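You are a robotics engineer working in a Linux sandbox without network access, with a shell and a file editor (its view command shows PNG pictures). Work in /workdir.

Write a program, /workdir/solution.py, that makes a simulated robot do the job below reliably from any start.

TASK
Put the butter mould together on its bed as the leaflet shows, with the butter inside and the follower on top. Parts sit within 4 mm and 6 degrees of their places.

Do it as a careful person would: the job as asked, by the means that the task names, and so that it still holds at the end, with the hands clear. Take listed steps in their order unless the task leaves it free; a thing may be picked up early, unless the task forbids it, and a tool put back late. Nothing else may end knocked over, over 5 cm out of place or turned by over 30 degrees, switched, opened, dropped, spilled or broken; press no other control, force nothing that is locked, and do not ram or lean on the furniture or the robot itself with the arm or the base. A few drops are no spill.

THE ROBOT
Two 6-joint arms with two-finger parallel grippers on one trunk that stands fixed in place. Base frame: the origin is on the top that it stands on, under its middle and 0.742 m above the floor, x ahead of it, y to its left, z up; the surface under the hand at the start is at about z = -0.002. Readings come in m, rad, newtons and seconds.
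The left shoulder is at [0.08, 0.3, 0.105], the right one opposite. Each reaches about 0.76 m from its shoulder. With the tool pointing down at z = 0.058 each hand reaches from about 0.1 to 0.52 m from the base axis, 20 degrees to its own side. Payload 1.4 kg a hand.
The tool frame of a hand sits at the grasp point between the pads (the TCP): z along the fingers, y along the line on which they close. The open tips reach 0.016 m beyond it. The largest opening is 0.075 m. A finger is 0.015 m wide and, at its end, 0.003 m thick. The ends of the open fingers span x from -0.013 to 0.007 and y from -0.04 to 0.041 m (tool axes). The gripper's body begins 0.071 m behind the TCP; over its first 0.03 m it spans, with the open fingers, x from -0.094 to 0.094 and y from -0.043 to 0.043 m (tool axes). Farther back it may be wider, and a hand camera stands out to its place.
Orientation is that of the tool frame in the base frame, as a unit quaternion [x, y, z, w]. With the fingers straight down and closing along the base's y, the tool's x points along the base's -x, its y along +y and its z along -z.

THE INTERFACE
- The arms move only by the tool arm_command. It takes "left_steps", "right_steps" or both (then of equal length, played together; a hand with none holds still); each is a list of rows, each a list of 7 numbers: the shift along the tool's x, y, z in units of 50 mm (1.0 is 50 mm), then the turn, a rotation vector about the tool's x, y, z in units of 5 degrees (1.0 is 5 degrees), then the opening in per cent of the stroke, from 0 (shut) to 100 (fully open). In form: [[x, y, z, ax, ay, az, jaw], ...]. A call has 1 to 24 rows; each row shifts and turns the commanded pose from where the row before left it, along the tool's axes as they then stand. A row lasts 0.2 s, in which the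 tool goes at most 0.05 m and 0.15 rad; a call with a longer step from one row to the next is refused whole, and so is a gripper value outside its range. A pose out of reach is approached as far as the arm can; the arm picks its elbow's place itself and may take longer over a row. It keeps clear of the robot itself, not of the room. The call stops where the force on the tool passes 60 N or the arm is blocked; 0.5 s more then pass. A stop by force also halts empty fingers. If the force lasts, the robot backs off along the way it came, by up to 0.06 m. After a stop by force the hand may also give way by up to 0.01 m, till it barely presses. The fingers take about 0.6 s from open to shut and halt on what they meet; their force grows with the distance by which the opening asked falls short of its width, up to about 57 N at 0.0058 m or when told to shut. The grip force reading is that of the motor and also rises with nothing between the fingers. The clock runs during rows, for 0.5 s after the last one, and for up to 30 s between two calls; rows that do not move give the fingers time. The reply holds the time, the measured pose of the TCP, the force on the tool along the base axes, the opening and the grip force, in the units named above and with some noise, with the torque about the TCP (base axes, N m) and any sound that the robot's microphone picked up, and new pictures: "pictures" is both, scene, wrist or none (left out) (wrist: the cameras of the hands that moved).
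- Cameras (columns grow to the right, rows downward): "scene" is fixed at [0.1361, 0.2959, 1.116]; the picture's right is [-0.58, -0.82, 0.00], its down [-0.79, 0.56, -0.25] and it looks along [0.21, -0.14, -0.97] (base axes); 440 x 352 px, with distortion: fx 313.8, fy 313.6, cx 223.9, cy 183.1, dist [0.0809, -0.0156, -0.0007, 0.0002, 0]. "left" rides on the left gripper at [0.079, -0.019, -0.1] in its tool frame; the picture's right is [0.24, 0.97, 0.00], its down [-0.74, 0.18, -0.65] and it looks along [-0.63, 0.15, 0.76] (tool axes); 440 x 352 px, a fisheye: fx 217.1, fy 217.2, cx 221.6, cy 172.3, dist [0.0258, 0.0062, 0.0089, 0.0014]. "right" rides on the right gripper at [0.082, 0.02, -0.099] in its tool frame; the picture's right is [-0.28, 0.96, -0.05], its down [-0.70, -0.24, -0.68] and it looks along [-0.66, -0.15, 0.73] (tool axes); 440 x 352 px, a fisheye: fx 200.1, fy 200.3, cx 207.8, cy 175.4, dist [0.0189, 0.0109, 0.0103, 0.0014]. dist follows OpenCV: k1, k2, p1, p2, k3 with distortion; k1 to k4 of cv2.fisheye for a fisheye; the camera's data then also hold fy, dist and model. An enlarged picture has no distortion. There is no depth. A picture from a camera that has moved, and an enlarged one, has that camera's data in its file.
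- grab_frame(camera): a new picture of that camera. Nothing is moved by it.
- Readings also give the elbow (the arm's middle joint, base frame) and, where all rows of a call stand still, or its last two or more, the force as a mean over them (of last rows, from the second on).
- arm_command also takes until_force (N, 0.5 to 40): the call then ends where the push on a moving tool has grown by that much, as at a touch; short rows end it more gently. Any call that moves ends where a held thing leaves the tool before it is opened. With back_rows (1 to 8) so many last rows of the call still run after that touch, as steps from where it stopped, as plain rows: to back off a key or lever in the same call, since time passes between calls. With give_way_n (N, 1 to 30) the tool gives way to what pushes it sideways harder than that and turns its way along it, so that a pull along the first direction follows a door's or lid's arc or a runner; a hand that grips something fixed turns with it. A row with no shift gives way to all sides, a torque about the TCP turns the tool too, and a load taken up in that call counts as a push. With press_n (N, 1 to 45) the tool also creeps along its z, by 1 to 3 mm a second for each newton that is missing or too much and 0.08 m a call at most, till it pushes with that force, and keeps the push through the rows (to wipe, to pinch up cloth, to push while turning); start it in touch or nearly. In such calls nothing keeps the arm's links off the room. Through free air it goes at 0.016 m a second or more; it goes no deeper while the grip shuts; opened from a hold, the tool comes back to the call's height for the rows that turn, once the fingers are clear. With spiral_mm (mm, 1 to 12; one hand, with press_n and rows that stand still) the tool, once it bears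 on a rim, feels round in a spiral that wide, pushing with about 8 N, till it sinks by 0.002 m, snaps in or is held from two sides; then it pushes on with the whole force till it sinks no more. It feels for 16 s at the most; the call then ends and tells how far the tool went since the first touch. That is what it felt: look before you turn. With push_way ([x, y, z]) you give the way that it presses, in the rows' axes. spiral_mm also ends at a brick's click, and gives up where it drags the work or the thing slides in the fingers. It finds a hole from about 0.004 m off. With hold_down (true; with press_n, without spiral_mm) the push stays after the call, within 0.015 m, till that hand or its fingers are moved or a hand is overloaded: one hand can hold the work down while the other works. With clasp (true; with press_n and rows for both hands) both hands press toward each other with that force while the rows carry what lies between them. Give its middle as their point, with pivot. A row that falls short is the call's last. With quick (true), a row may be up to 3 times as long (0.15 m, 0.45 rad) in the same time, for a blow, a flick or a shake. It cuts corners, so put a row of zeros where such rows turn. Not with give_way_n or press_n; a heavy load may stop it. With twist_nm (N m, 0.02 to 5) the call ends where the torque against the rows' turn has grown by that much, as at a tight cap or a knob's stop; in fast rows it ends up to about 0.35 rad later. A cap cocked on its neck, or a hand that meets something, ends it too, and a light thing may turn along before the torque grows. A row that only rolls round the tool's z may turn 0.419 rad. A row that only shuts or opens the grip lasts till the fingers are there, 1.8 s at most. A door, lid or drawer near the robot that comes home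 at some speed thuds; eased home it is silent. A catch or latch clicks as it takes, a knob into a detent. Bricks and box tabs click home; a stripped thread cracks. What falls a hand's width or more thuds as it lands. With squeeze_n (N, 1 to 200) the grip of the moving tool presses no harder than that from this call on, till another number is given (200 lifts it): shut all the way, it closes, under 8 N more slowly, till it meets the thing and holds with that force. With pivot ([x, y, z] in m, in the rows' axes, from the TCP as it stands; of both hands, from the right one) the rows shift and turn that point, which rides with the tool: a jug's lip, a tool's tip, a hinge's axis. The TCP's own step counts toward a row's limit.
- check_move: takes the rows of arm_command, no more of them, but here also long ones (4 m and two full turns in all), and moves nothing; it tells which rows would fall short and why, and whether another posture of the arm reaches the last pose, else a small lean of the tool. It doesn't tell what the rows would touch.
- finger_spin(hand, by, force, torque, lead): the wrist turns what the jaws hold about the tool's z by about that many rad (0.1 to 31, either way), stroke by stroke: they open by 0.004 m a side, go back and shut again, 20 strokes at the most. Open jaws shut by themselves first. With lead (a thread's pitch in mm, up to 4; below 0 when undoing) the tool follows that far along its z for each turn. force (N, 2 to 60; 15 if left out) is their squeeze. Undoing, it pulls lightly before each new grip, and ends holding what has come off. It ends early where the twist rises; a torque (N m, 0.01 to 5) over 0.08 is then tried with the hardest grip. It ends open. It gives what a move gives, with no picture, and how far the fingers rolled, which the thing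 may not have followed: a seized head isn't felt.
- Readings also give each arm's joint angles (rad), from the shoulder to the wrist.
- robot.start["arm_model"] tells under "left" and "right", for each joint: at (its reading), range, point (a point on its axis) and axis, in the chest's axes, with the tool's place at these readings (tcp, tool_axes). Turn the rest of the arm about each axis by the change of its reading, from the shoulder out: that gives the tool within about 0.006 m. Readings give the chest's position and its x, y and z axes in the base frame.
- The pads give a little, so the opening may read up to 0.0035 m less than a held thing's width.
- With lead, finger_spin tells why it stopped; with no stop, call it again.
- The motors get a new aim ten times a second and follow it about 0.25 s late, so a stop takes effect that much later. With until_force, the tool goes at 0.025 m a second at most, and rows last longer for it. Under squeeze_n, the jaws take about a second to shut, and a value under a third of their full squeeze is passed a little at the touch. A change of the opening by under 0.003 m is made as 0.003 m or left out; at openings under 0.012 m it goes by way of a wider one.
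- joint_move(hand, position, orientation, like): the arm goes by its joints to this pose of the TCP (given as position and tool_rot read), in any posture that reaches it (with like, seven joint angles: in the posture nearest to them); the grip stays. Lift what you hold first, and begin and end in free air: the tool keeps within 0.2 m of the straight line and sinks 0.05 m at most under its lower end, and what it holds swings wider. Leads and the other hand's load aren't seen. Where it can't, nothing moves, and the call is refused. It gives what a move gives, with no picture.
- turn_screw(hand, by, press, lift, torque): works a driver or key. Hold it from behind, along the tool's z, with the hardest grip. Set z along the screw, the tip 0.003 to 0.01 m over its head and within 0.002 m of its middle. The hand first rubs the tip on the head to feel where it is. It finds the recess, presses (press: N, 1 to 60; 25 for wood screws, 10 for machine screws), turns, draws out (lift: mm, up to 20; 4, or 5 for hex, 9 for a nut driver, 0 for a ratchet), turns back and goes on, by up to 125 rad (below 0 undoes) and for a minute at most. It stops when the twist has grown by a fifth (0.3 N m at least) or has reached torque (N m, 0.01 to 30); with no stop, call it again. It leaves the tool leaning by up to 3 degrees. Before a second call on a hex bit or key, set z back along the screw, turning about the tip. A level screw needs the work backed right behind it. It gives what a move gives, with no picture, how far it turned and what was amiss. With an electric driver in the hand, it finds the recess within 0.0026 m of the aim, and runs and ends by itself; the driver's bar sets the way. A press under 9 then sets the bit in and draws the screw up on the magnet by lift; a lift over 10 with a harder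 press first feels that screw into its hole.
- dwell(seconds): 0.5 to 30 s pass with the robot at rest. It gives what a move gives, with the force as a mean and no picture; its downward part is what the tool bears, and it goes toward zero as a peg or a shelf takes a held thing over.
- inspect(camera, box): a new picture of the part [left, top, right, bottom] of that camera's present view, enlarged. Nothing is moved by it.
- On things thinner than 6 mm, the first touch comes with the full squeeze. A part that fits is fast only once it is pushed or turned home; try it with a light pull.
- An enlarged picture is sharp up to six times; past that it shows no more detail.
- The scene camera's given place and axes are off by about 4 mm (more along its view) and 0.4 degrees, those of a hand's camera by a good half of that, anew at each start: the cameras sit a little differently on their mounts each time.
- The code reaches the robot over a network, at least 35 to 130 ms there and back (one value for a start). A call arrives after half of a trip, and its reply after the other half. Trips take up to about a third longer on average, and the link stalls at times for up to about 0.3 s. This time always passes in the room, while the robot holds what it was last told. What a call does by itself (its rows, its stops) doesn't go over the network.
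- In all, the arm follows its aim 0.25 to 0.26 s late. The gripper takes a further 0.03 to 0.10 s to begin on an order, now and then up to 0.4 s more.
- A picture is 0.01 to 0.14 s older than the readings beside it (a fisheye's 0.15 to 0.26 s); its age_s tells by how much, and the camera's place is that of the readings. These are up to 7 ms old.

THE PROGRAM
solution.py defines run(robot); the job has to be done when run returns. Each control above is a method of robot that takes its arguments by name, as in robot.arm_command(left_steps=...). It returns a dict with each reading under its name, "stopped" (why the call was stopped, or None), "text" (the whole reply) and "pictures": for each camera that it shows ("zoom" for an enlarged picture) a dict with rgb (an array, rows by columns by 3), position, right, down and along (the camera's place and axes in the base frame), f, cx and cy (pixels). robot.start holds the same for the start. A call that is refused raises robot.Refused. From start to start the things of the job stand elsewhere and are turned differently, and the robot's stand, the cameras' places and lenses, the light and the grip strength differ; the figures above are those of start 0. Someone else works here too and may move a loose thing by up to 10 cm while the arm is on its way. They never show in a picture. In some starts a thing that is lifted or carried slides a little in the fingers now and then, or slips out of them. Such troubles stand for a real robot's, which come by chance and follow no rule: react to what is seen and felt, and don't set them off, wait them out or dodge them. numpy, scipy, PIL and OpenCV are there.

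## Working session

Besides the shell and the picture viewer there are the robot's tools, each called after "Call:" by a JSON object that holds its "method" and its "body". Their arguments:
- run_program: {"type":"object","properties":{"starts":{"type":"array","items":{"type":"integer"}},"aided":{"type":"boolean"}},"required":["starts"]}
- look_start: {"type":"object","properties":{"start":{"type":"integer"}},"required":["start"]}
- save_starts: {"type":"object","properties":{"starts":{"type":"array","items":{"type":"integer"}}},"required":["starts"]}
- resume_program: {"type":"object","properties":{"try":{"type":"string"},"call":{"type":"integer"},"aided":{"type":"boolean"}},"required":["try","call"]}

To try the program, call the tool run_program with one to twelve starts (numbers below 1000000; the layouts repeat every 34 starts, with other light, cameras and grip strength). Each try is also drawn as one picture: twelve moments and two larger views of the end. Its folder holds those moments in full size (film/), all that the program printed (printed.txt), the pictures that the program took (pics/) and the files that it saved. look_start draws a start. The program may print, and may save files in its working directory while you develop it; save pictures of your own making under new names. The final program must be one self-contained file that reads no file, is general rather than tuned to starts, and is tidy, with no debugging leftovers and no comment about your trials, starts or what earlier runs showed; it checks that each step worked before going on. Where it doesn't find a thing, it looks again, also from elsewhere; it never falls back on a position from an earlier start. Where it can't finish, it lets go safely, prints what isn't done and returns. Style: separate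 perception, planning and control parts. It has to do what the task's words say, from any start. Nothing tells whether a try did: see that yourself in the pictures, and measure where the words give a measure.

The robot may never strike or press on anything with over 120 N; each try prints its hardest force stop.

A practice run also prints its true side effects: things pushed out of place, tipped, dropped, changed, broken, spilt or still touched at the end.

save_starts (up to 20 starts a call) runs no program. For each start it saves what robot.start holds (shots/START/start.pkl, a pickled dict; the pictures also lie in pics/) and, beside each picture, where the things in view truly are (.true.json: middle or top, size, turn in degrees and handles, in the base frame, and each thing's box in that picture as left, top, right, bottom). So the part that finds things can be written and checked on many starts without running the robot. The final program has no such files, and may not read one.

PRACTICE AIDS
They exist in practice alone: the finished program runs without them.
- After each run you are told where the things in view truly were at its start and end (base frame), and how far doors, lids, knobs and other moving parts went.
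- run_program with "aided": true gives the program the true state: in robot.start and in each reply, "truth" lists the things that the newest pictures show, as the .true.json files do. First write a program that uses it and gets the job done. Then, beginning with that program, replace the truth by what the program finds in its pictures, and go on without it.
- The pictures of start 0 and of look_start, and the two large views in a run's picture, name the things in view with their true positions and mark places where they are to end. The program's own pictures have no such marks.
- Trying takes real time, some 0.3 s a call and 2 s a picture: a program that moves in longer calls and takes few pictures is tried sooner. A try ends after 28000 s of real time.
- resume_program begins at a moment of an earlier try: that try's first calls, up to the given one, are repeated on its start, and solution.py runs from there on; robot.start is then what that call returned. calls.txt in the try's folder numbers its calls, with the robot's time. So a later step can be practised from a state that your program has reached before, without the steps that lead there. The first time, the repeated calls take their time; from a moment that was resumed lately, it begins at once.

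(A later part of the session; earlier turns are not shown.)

```bash
cd /workdir && wc -l src/*.py && cat src/f_scene.py
```

```text
   190 src/a_head.py
   236 src/b_shapes.py
   219 src/c_kit.py
   260 src/d_vision.py
   340 src/e_search.py
   516 src/f_scene.py
   164 src/g_room.py
   483 src/h_route.py
   159 src/i_control.py
   387 src/j_job.py
  2954 total


class Stance(Frame):
    """The true tool pose of an arm at one reading, with the camera and the solids that ride on it."""

    def __init__(self, limb, read, opening):
        super().__init__()
        self.limb, self.read, self.opening, self.load = limb, read, opening, limb.load
        self.expect()
        figure = limb.figure
        self.camera = Frame(figure.mount, self)
        links = inverse(self.local) @ figure.link_poses(figure.kin.solve(self.local))
        self.solids = [Body("robot", shape, shift(y=sign * opening / 2), self) for sign, shape in figure.gloves.items()]
        self.solids += [Body("robot", shape, where, self) for shape, where in zip([figure.PALM, *figure.LINKS], [None, *links])]
        self.bracket = [Body("robot", figure.CAMERA, None, self.camera), Body("robot", figure.stalk, None, self)]

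    def expect(self):
        error, self.doubt = self.limb.calibration.error(self.read, self.load)
        self.local = nudged(self.read, error)


class Limb:
    """What is known of one arm."""

    def __init__(self, hand, start):
        self.hand, self.held, self.load, self.width, self.stance = hand, None, 0.0, 0.0, None
        self.figure = Figure(hand, inverse(self.reading(start)) @ Picture.placed(start["pictures"][hand]))
        self.kin, self.calibration = self.figure.kin, Calibration(self.figure.kin)
        self.setbacks = []      # the postures in which steps have failed
        self.update(start)

    def reading(self, reply):
        return pose(Rotation.from_quat(reply[self.hand + "_tool_rot"]).as_matrix(), reply[self.hand + "_position"])

    def update(self, reply):
        read, opening, old = self.reading(reply), reply[self.hand + "_grip_width"], self.stance
        if not old or abs(opening - old.opening) > MM or norm(twist_between(old.read, read) * (1, 1, 1, 0.07, 0.07, 0.07)) > 0.4 * MM:
            self.stance = Stance(self, read, opening)
        if self.held:
            self.held.parent = self.stance

    @property
    def tool(self):
        return self.stance.local

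    @property
    def posture(self):
        return self.kin.solve(self.tool)

    @property
    def cargo(self):
        """Points of the held part in the tool's frame."""
        return apply(self.held.local, dots(self.held.shape)) if self.held else None

    def take(self, part):
        part.attach(self.stance)
        self.held, self.load, self.width = part, Kit.MASSES[part.kind] * (part.shape.mm / MM) ** 3, self.stance.opening

    def still_holds(self):
        return self.stance.opening > max(0.35 * self.width, 2.5 * MM)

    def let_go(self):
        if self.held:
            self.held.attach(None)
        self.held, self.load = None, 0.0

    def reading_for(self, tool):
        """What the motors will read when the tool is truly at this pose."""
        read = tool
        for _ in range(3):
            read = tool @ inverse(nudged(np.eye(4), self.calibration.error(read, self.load)[0]))
        return read


class Cameras:
    """Takes pictures and gives each its place."""

    def __init__(self, robot, limbs):
        self.robot, self.limbs, self.stand = robot, limbs, robot_stand()
        self.fixed = Frame(Picture.placed(robot.start["pictures"]["scene"]))
        self.fixed.doubt = spread((3, 3, 6), 0.35)
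        self.lenses = {name: Picture(data, None) for name, data in robot.start["pictures"].items()}

    def frame(self, name):
        return self.fixed if name == "scene" else self.limbs[name].stance.camera

    def solids(self, name):
        return self.stand + [solid for limb in self.limbs.values()
                             for solid in limb.stance.solids + limb.stance.bracket * (limb.hand != name)]

    def lens(self, name):
        """A picture that serves to tell where things would show."""
        self.lenses[name].frame = self.frame(name)
        return self.lenses[name]

    def whole(self, name):
        return Picture(self.robot.grab_frame(camera=name)["pictures"][name], self.frame(name), self.solids(name))

    def part(self, name, low, high):
        size = self.lenses[name].size
        box = [int(v) for v in (*np.clip(low, 0, size - 30), *np.clip(high, 30, size))]
        try:
            return Picture(self.robot.inspect(camera=name, box=box)["pictures"]["zoom"], self.frame(name), self.solids(name))
        except self.robot.Refused:
            debug("REFUSED", name, box)
            return self.whole(name)

    def close_up(self, name, points):
        pixels = self.lens(name).project(points)
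        middle, half = (pixels.min(0) + pixels.max(0)) / 2, np.clip(np.ptp(pixels, axis=0) / 2 + 8, 32, 110)
        return self.part(name, middle - half, middle + half)

    def close_ups(self, points):
        """A close-up from each camera that has some of the points in sight."""
        pictures = []
        for name in self.lenses:
            lens = self.lens(name)
            shown = lens.shows(lens.project(points))
            if (shown & (cast(self.solids(name), lens.eye, points - lens.eye)[0] < 1)).mean() > 0.15:
                pictures.append(self.close_up(name, points[shown]))
        return pictures

    def mosaic(self, name, points, zoom=3):
        """The whole view, enlarged, and pieced together from sharp parts where it shows the points."""
        data = self.robot.grab_frame(camera=name)["pictures"][name]
        lens, rgb = self.lens(name), cv2.resize(data["rgb"], None, fx=zoom, fy=zoom, interpolation=cv2.INTER_CUBIC)
        pixels = lens.project(points)
        pixels = np.vstack([pixels[lens.shows(pixels)], lens.middle])
        low, high = np.maximum(pixels.min(0) - 8, 0), np.minimum(pixels.max(0) + 8, lens.size)
        counts = np.ceil((high - low) * zoom / lens.size).astype(int)
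        for cell in np.ndindex(*counts):
            a, b = (np.rint(low + (high - low) * (np.array(cell) + k) / counts).astype(int) for k in (0, 1))
            if ((pixels >= a) & (pixels < b)).all(1).sum() < 4:
                continue
            tile = self.part(name, a - 3, b + 3)
            grid = np.stack(np.meshgrid(np.arange(a[0], b[0]), np.arange(a[1], b[1])), -1)
            source = cv2.resize(tile.project(lens.eye + lens.rays(grid)), None, fx=zoom, fy=zoom)
            blurred, sharp = rgb[a[1] * zoom:b[1] * zoom, a[0] * zoom:b[0] * zoom], sample(tile.rgb, source)
            good = tile.shows(source) & np.kron(lens.shows(grid), np.ones((zoom, zoom), bool))
            if good.any():
                blurred[good] = np.clip(sharp[good] * (blurred[good].mean(0) / (sharp[good].mean(0) + 0.01)), 0, 255)
        larger = {key: data[key] * zoom for key in ("f", "fy", "cx", "cy") if key in data}
        return Picture(dict(data, rgb=rgb, **larger), self.frame(name), self.solids(name))

    def measure_mount(self, name):
        """Finds a hand camera's true place from where it sees its own fingers."""
        stance, figure = self.limbs[name].stance, self.limbs[name].figure
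        fingers = [Body("finger", shape, shift(y=sign * stance.opening / 2), stance) for sign, shape in figure.fingers.items()]
        picture = self.close_up(name, np.concatenate([apply(finger.world, finger.shape.corners) for finger in fingers]))
        picture.robot = []
        fit = Fit([picture], fingers, [], {stance.camera: spread((1.5, 1.5, 3), 0.12)}).search().refine()
        if fit.support()[0] < 0.35:
            fit.undo()
        figure.mount = stance.camera.local


def level_doubt(body, shifts, turns):
    """The covariance of a body's pose from deviations of its middle along and about the world's axes."""
    into = carry(inverse(body.world) @ shift(*body.centre))
    return into @ spread(shifts, turns) @ into.T


def area(centre, radius, level):
    """A grid of points on and above a round patch of the table."""
    steps = np.linspace(-radius, radius, 27)
    return np.array([(centre[0] + x, centre[1] + y, level + z)
                     for x in steps for y in steps for z in (0, 0.06) if np.hypot(x, y) <= radius])


class Scene:
    """Where everything is. The world frame is the base frame, pinned to the bolted-down bed."""

    WORK_MIDDLE, WORK_RADIUS = np.array([0.33, 0.0]), 0.62
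    CELL = 0.01
    LOOSE = ("butter", "follower", "block", "bar", "bar", "pin", "pin")

    def __init__(self, cameras):
        self.cameras, self.level = cameras, -0.004
        self.kit, self.bed, self.holder, self.bodies = Kit(1.0), None, None, []
        self.cells = np.stack(np.meshgrid(np.arange(-10, 90), np.arange(-70, 70)), -1) * self.CELL
        self.bare = np.zeros(self.cells.shape[:2], np.float32)
        self.interest = np.zeros(self.bare.shape)       # how likely it is that something missing lies there
        self.region = np.zeros(self.bare.shape)         # the same before any look
        self.lost, self.random = [], np.random.default_rng(0)

    def of_kind(self, kind):
        return [body for body in self.bodies if body.kind == kind]

    def top_view(self, picture, centre=WORK_MIDDLE, radius=WORK_RADIUS):
        return TopView(picture, self.level, np.maximum(centre[:2] - radius, (-0.12, -1)), centre[:2] + radius)

    def is_bare(self, points):
        """Tells for each point whether a camera has seen the bare table under it."""
        return sample(self.bare, (points[..., :2] - self.cells[0, 0]) / self.CELL) > 0.6

    def sight_bed(self, picture):
        """The pose, as seen in one picture, of a bed of standard size."""
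        bed, best = self.kit.body("bed"), (0.3, None, None)
        for _, guess in self.top_view(picture).guesses([bed], [], 4):
            for degrees in (0, 180):
                bed.local = guess @ self.kit.at(degrees=degrees)
                sight = np.append(apply(inverse(bed.local), picture.eye), (0, 0, 0)) * 0.045
                fit = Fit([picture], [bed], [], {bed: spread(6, (2, 2, 4)) + np.outer(sight, sight)})
                support, count = fit.search(1000).search().refine().support()
                if count > 150 and support > best[0]:
                    best = support, bed.local, fit.covariance(bed)
        return best

    def find_bed(self, pictures):
        """Finds the bed's place and the kit's size, and by the bed the cameras' true places."""
        sights = [(picture, *self.sight_bed(picture)) for picture in pictures]
        sights = sorted([sight for sight in sights if sight[2] is not None], key=lambda sight: -sight[1])
        if not sights:
            return False
        first = sights[0][2]
        sights = [sight for sight in sights if norm(twist_between(first, sight[2]) * (5, 5, 0, 5, 5, 5)) < 1]

        def placed(values):
            return shift(*values[:2], values[2] + 22 * MM * values[4]) @ turn(z=values[3])

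        def scaled(picture, seen, scale):
            return pose(seen[:3, :3], picture.eye + scale * (seen[:3, 3] - picture.eye))

        def misfit(values):
            out = [(values[2] - self.level) / 0.005, (values[4] - 1) / 0.05]
            for picture, _, seen, doubt in sights:
                mover = picture.frame.lineage()[-1]
                into = carry(inverse(seen) @ mover.world)
                root = np.linalg.cholesky(into @ mover.doubt @ into.T + 4 * doubt)
                out += list(np.linalg.solve(root, twist_between(placed(values), scaled(picture, seen, values[4]))))
            return out

        values = optimize.least_squares(misfit, [*first[:2, 3], self.level, heading(first), 1.0], loss="soft_l1", f_scale=2).x
        self.level, self.kit = values[2], Kit(values[4])
        self.bed = self.kit.body("bed", placed(values))
        self.bodies.append(self.bed)
        away = (self.cells - values[:2]) @ self.bed.local[:2, :2] - (0, 0.04)
        self.interest, self.region = (np.exp(-((away / size) ** 4).sum(-1)) for size in ((0.48, 0.3), (0.55, 0.36)))
        self.region *= self.region > 0.15
        for picture, _, seen, _ in sights:
            self.register(picture, self.bed.local @ inverse(scaled(picture, seen, values[4])) @ picture.frame.lineage()[-1].local)
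        return True

    def register(self, picture, guess=None):
        """Corrects a camera's place by the things whose places are known."""
        mover = picture.frame.lineage()[-1]
        if isinstance(mover, Stance):
            mover.expect()
        fit = Fit([picture], self.marks(), self.bodies, {mover: mover.doubt})
        if guess is None:
            fit.search(1500).search()
        else:
            mover.local = guess
        support, count = fit.resume().refine().support()
        if support < 0.25 or count < 60:
            fit.undo()
            return False
        self.trust(fit, mover)
        return True

    def marks(self):
        return [body for body in self.bodies if body.kind != "leaflet" and not isinstance(body.parent, Stance)]

    @staticmethod
    def trust(fit, mover):
        mover.doubt = fit.covariance(mover)
        if isinstance(mover, Stance):
            mover.limb.calibration.learn(mover.read, mover.load, mover.local, mover.doubt)

    def find_holder(self, pictures):
        holder = self.kit.body("holder")
        boards = [self.kit.body(kind, where, holder) for kind, where in self.kit.in_holder()]
        guesses = [(*guess, [picture]) for picture in pictures
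                   for guess in self.top_view(picture, self.bed.centre, 0.55).guesses([holder] + boards, self.bodies, 8)]
        if self.weigh([holder] + boards, [guess[1:] for guess in guesses if guess[0] > 0.3], pictures):
            self.holder = holder
            for board in boards:
                board.attach(None)
                board.doubt = spread((2, 1.5, 1), (1, 0.5, 1))

    def find_leaflet(self, pictures):
        """Breeds places, headings and sizes of the card till it is white inside and not white around."""
        across, along = np.array([-40, -14, -5, 5, 14, 40, 110]), np.linspace(-0.9, 0.9, 7)
        spots = [(sign * (210 - d), 153 + 153 * t, d) for sign in (-1, 1) for d in across for t in along]
        spots += [(210 * t, 153 + sign * (153 - d), d) for sign in (-1, 1) for d in across for t in along]
        x, up, inside = np.array(spots).T
        points = np.column_stack([x, np.where(up > 0, 0.5, 1) * up, 0.866 * np.maximum(up, 0)]) * MM
        maps = []
        for picture in pictures:
            small = picture.reduced(3)
            coarse = np.stack(np.meshgrid(*(np.arange(1.5, n, 4) for n in small.size)), -1)
            free = cast(small.robot + self.bodies, small.eye, small.rays(coarse.reshape(-1, 2)))[2] < 0
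            free = cv2.resize(np.float32(free).reshape(coarse.shape[:2]), tuple(small.size)) * small.valid
            white = (tint(small.rgb) - picture.table) @ (1, -0.8, 0)
            white = np.tanh(4 * white / np.clip(np.percentile(white, 98), 0.25, 0.7) - 2)
            maps.append((small, np.float32(white * free)))

        def scores(trials):
            turned = np.einsum("nij,pj->npi", axis_turns(2, trials[:, 2]), points) * trials[:, 3, None, None]
            placed = turned + np.column_stack([trials[:, :2], np.full(len(trials), self.level)])[:, None]
            whites = sum(sample(white, small.project(placed)) for small, white in maps)
            return whites @ np.where(inside > 0, 1, -0.7) / len(points) - 3 * (trials[:, 3] - 1) ** 2

        random = np.random.default_rng(0)
        middle = np.array([*self.bed.centre[:2], heading(self.bed.local), 1.0])
        trials = middle + random.uniform(-1, 1, (4000, 4)) * (0.75, 0.75, 0.7, 0.07)
        for width in np.geomspace(1.2, 0.05, 20):
            trials = trials[np.argsort(-in_batches(scores, 250, trials))[:30]]
            steps = random.normal(size=(450, 4)) * (0.04, 0.04, 0.15, 0.04) * width
            trials = np.vstack([trials, np.repeat(trials, 15, 0) + steps])
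        x, y, angle, scale = trials[0]
        debug("found", "leaflet", scores(trials[:1]), scale)
        if scores(trials[:1])[0] > 0.15:
            self.bodies.append(leaflet(scale, shift(x, y, self.level) @ turn(z=angle)))

    def evidence(self, picture, group, doubt):
        """Fits a group to one picture and tells how much speaks for it there, or against it if below zero."""
        support, count = Fit([picture], group, self.bodies, {group[0]: doubt}).search().refine().support()
        colour, share, _ = colour_match(picture, group[0], self.bodies + group[1:])
        debug("ev", support, count, colour, share)
        return (support + colour - 0.8 - 2 * max(0.27 - support, 0)) * min(count / 60, 1) * share

    def weigh(self, group, guesses, pictures):
        """Tries poses of group[0], on which the others ride, and adds them to the scene if one is borne out.

        Each guess comes with the pictures to which it is fitted first.
        """
        body, best, tried = group[0], (0.1, None, None), []
        tilt = dict(holder=1, pin=8).get(body.kind, 4)
        for guess, sources in guesses:
            body.local = guess
            doubt = level_doubt(body, (5, 5, tilt / 2), (tilt, tilt, 7))
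            support, count = Fit(sources, group, self.bodies, {body: doubt}).search().refine().support()
            where, worth = body.local, 0
            if support < 0.15 or any(norm(twist_between(old, where) * (20, 20, 20, 1, 1, 1)) < 0.05 for old in tried):
                continue
            tried.append(where)
            for picture in pictures:
                worth += max(self.evidence(picture, group, doubt / len(sources)), -0.3)
                body.local = where
            strayed = [norm((old.centre - body.centre)[:2]) for old in self.lost if old.kind == body.kind]
            if strayed:      # it is likely to be near by, and perhaps on other things, where colour tells little
                worth += 6 * min(support - 0.29, 0.14) * min(count / 400, 1) - 0.6 * min(min(strayed) / 0.4, 1) ** 2
            if body.kind == "follower" and lean(where) > 150 * DEG:      # its knob hardly shows against its plate
                worth /= 2
            debug("seek", body.kind, support, count, worth, body.centre / MM)
            if worth > 0.1 and worth + support > best[0]:
                best = worth + support, where, doubt
        if best[1] is None:
            return False
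        debug("found", body.kind, best[0])
        body.local, body.doubt = best[1], best[2] / 2
        self.bodies += group
        return True

    def seek(self, kind, clues):
        """Looks all over for one thing, and most of all round the place where one like it was lost."""
        body, random = self.kit.body(kind), self.random
        before = [old for old in self.lost if old.kind == kind]
        cells = random.choice(self.cells.reshape(-1, 2), 100000, p=(self.region / self.region.sum()).ravel())
        places = np.vstack([old.centre[:2] + random.normal(size=(8000, 2)) * 0.055 for old in before[-1:]] + [cells])
        places += random.uniform(-0.005, 0.005, places.shape)
        relief, rests = Relief(self.marks() + self.cameras.stand[:3], self.level), self.kit.rests(kind, bool(before))
        for clue in clues:
            clue.tune(body.shape, clue.lens.eye[2] - self.level - 0.05)
        found = dragnet(body.shape, rests[:1] * 2 + rests, clues, relief, places[bool(before) | (relief.under(places) < self.level + MM)], random)
        debug("net", kind, *["%.2f" % score + fmt(apply(where, body.shape.centre) / MM) for score, where in found[:4]])
        guesses = [where for score, where in found if score > max(0.5 * found[0][0], 0.25)]
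        if before:
            known = [old.local for old in before] + [self.bed.local @ seat for seat in self.kit.seats().get(kind, [])]
            guesses += [where for where in known if all(norm(apply(where, body.shape.centre) - other.centre) > 0.01 for other in self.bodies)]
        pictures = [clue.picture for clue in clues]
        if self.weigh([body], [(guess, pictures) for guess in guesses], pictures) and before:
            self.lost.remove(min(before, key=lambda old: norm(old.centre - body.centre)))

    def lose(self, body):
        """Forgets where a thing is; it will be sought first round its last place."""
        debug("LOST", body.kind, body.world)
        self.bodies.remove(body)
        self.lost.append(body)
        self.interest += 5 * np.exp(-(norm(self.cells - body.centre[:2]) / 0.14) ** 2)

    def blind_spots(self):
        """Points of the table on which something missing may lie, and weights that tell how likely that is."""
        points = np.pad(self.cells.reshape(-1, 2), ((0, 0), (0, 1)), constant_values=self.level + 0.008)
        weights = self.interest * (gaps_between(self.bodies + self.cameras.stand, points) > 0).reshape(self.bare.shape)
        weights = (weights ** 2 / (ndimage.uniform_filter(weights, 9) + 1e-9)).ravel()
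        chosen, counts = np.unique(np.searchsorted(np.cumsum(weights), np.arange(0.5, 200) / 200 * weights.sum()), return_counts=True)
        return points[chosen], counts.astype(float)

    def note(self, picture, bare):
        """Keeps track of where the table has been seen, and how closely."""
        points = np.pad(self.cells, ((0, 0), (0, 0), (0, 1)), constant_values=self.level + 0.008)
        rays = points - picture.eye
        hidden = cast(self.bodies + picture.robot, picture.eye, rays.reshape(-1, 3))[0].reshape(bare.shape) > 1
        closeness = np.minimum(0.3 / norm(rays), 1) ** 2 * picture.shows(picture.project(points))
        self.interest *= 1 - np.maximum(0.7 * bare ** 3, np.where(hidden, 0.25, 0.8) * closeness)
        self.bare = np.maximum(self.bare, bare)

    def missing(self):
        found = [body.kind for body in self.bodies]
        wanted = ("bed", "holder", "leaflet") + ("side", "side", "end", "end") * bool(self.holder) + self.LOOSE
        return [kind for i, kind in enumerate(wanted) if wanted[:i + 1].count(kind) > found.count(kind)]

    def survey(self, pictures):
        """Looks in the pictures for all that has not been found yet."""
        if not self.bed and not self.find_bed(pictures):
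            return
        placed = [picture for picture in pictures if self.register(picture)]
        if not self.holder:
            self.find_holder(placed)
            placed = [picture for picture in pictures if picture in placed or self.register(picture)]
        placed = [picture for picture in pictures if picture in placed or np.trace(picture.frame.lineage()[-1].doubt) < 1e-3]
        bare = {picture: self.top_view(picture, self.bed.centre, 0.55).bare(self.cells) for picture in placed}
        if "leaflet" in self.missing() and placed:
            self.find_leaflet(placed)
        sought, falls = [kind for kind in self.missing() if kind in Kit.MASSES and placed], self.lost[-1:] * bool(placed)
        clues = [Clues(picture, self.bodies) for picture in placed if sought]
        for kind in sought:
            self.seek(kind, clues)
        for fallen in falls:
            self.muster(fallen.centre, placed)
        for picture in placed:
            self.note(picture, bare[picture])

    def muster(self, place, pictures):
        """Checks on the loose things round a place where something has fallen."""
        for mark in [mark for mark in self.marks() if norm((mark.centre - place)[:2]) < 0.25 < 2 * norm(mark.centre - self.bed.centre)]:
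            fit = Fit(pictures, [mark], self.bodies, {mark: level_doubt(mark, 1.5, 1)}).refine()
            support, count = fit.support()
            fit.undo()
            debug("muster", mark.kind, support, count)
            if support < 0.27 and count > 150 and not self.follow(mark, pictures) and support < 0.14 and mark is not self.holder:
                self.lose(mark)

    def balance(self, picture):
        """Finds the table's tint in a picture."""
        pixels = np.stack(np.meshgrid(*(np.linspace(0, n, 30) for n in picture.size)), -1).reshape(-1, 2)
        pixels = pixels[picture.shows(pixels)]
        near = norm(picture.on_level(pixels, self.level) - self.bed.centre) < 0.55
        pixels = pixels[near & (cast(self.bodies + picture.robot, picture.eye, picture.rays(pixels))[2] < 0)]
        picture.table = TopView.commonest(tint(picture.colours(pixels)))
        return picture

    def locate(self, body, limb, doubt, site=None):
        """Measures a thing, lying or held, against the hand and a site; False if it is not about there."""
        points = body.shape.corners + np.sign(body.shape.corners - body.shape.centre) * 6 * MM
        points = np.concatenate([apply(where, points) for where in (body.world, site) if where is not None])
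        pictures = [self.balance(self.cameras.whole(limb.hand))] + self.cameras.close_ups(points)
        debug_save("look", (self, body, limb, doubt, pictures), self.kit)
        found = self.measure(body, limb, doubt, pictures)
        if found and body.kind == "side" and site is None:
            self.face(body, pictures)
        return found

    def measure(self, body, limb, doubt, pictures):
        stance, wide, held = limb.stance, pictures[0], body is limb.held
        stance.expect()
        marks = sorted([mark for mark in self.marks() if mark is not body],
                       key=lambda mark: norm(mark.centre - body.centre) - mark.shape.radius)
        marks = [mark for mark in marks if wide.shows(wide.project(apply(mark.world, mark.shape.corners))).any()][:7]
        free = {picture.frame.lineage()[-1]: picture.frame.lineage()[-1].doubt + spread(0.3, 0.02) for picture in pictures}
        free.update({mark: mark.doubt for mark in marks if mark is not self.bed})
        free.update({stance: stance.doubt, body: doubt})
        fit = Fit(pictures, [body] + marks, self.bodies, free)
        if marks or not held:
            Fit([wide], marks + [body] * (not held), self.bodies, {stance: 2 * stance.doubt}).search().refine((2.0,))
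        Fit(pictures, [body], self.bodies, {body: doubt}).search(800).search()
        fit.resume().refine((3.0, 2.0, 1.0))
        strays = [mark for mark in marks if mark is not self.bed and fit.support(mark)[0] < 0.24 and fit.support(mark)[1] > 50]
        debug("marks", *["%s:%.2f/%d" % (m.kind[:3], *fit.support(m)) for m in marks])
        if strays:
            fit.bodies = [other for other in fit.bodies if other not in strays]
            fit.refine((3.0, 1.0))
        support, count = fit.support(body)
        colour, share, tints = colour_match(wide, body, [other for other in self.bodies if other is not body])
        debug("look", body.kind, "held" * held, len(pictures), support, count, colour, share, "all", fit.support()[0], "body", md(twist_between(fit.first[fit.frames.index(body)], body.local)), "hand", md(twist_between(fit.first[fit.frames.index(stance)], stance.local)))
        if count < 25 or support + 0.5 * share * min(colour - 0.2, 0) < 0.23:
            fit.undo()
            return False
        if support > 0.33 and share > 0.6:
            body.shape.hue.learn(tints)
        for frame, first in zip(fit.frames, fit.first):
            if frame is stance or frame is body.parent:
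                self.trust(fit, frame)
            elif frame is body or frame in fit.bodies and fit.support(frame)[1] > 80:
                frame.doubt, frame.misses = fit.covariance(frame) + level_doubt(frame, 0.4, 0.2), 0
            else:
                frame.local = first
        for mark in strays:
            self.follow(mark, pictures)
        return True

    def follow(self, mark, pictures):
        """Finds a thing again that has shifted a little, or else counts it as missed."""
        doubt = level_doubt(mark, (8, 8, 1), (1, 1, 6)) + spread(0, (10 * (mark.kind in ("side", "end")), 0, 0))
        fit = Fit(pictures, [mark], self.bodies, {mark: doubt}).search(800).search().refine()
        support, count = fit.support()
        debug("follow", mark.kind, support, count, md(twist_between(fit.first[0], mark.local)))
        if support > 0.38 and count > 80:
            mark.doubt, mark.misses = level_doubt(mark, 2, 1), 0
        else:
            fit.undo()
            mark.misses += 1
        return mark.misses == 0

    def face(self, side, pictures):
        """Settles which way round a long side is; only its housings and mortises tell."""
        first, options = side.local, []
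        for flip in self.kit.flips("side"):
            side.local = first @ flip
            support, count = Fit(pictures, [side], self.bodies, {side: level_doubt(side, 1, 0.5)}).refine().support()
            if not options or support > 0.35:
                options.append(((support - 0.2) * count * (0.95 if options else 1), side.local if options else first))
        debug("face", [option[0] for option in options])
        side.local = max(options, key=lambda option: option[0])[1]
```

```bash
cd /workdir && sed -n '/^class Calibration/,$p' src/e_search.py
```

```text
class Calibration:
    """Learns where one hand truly is when its motors give a certain reading.

    The error, a twist of the tool, is linear in unknown joint offsets, sags and a misplaced foot.
    What these leave over is taken to be alike in like postures: a Gaussian process.
    """

    MASSES = np.array([1.2, 0.6, 0.4, 0.6])     # kg at elbow, wrist pitch, wrist yaw and palm
    PLAY = np.array([2.2, 0.6, 0.8, 1.0, 1.3, 1.7]) / 1000

    def __init__(self, kin):
        self.kin, self.seen, self.rows, self.values = kin, [], [], np.zeros(0)
        self.gram = np.zeros((0, 0))

    def features(self, read, load):
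        q = self.kin.solve(read)
        jacobian, points = self.kin.jacobian(q), self.kin.chain(q + 1e-4 * np.eye(7, 6))
        heights = np.column_stack([points[0][:, 1:, 2], (points[1] @ (-0.044, 0, -0.09, 1))[:, 2]]) @ self.MASSES
        weight, payload = (heights[:6] - heights[6]) / 1e-4, load * read[2, :3] @ jacobian[:3]
        soft = np.array([0, 1, 1.5, 4, 4, 4]) * 2 * DEG
        linear = np.column_stack([jacobian * 2 * DEG, jacobian * soft * weight, jacobian * soft * payload,
                                  carry(inverse(read) @ shift(*self.kin.foot)) @ np.sqrt(spread(6, 0.6)),
                                  np.append((read[:3, 3] - self.kin.foot) @ read[:3, :3], (0, 0, 0)) * 0.008,
                                  np.sqrt(spread(1.5, 0.4))])
        jitter = (jacobian * self.PLAY ** 2) @ jacobian.T + spread(0.2, 0.05)
        return q, linear, np.column_stack([jacobian * 0.15 * DEG, np.sqrt(spread(0.5, 0.1))]), jitter

    @staticmethod
    def kernel(a, b):
        return a[1] @ b[1].T + np.exp(-norm(a[0] - b[0]) / 0.8) * a[2] @ b[2].T

    def links(self, features):
        return np.concatenate([np.zeros((0, 6))] + [rows @ self.kernel(old, features) for rows, old in zip(self.rows, self.seen)])

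    def error(self, read, load):
        """The expected twist from the reading to the true pose, and its covariance."""
        features = self.features(read, load)
        links = self.links(features)
        gain = self.inverse @ links if len(links) else links
        return gain.T @ self.values, self.kernel(features, features) + features[3] - links.T @ gain

    def learn(self, read, load, true, doubt):
        """Takes in a pose, with its covariance, that a fit has made of the expected one."""
        mean, prior = self.error(read, load)
        root = np.linalg.inv(np.linalg.cholesky(prior))
        left, axes = np.linalg.eigh(root @ doubt @ root.T)
        left, axes = np.maximum(left[left < 0.9], 1e-5), axes.T[left < 0.9] @ root
        weights = np.sqrt(1 / left - 1)
        rows, features = weights[:, None] * axes, self.features(read, load)
        values = rows @ mean + rows @ (twist_between(read, true) - mean) / (1 - left)
        links = self.links(features) @ rows.T
        own = rows @ (self.kernel(features, features) + features[3]) @ rows.T + np.eye(len(rows))
        self.gram = np.block([[self.gram, links], [links.T, own]])
        self.inverse, self.values = np.linalg.inv(self.gram), np.append(self.values, values)
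        self.seen.append(features)
        self.rows.append(rows)
```

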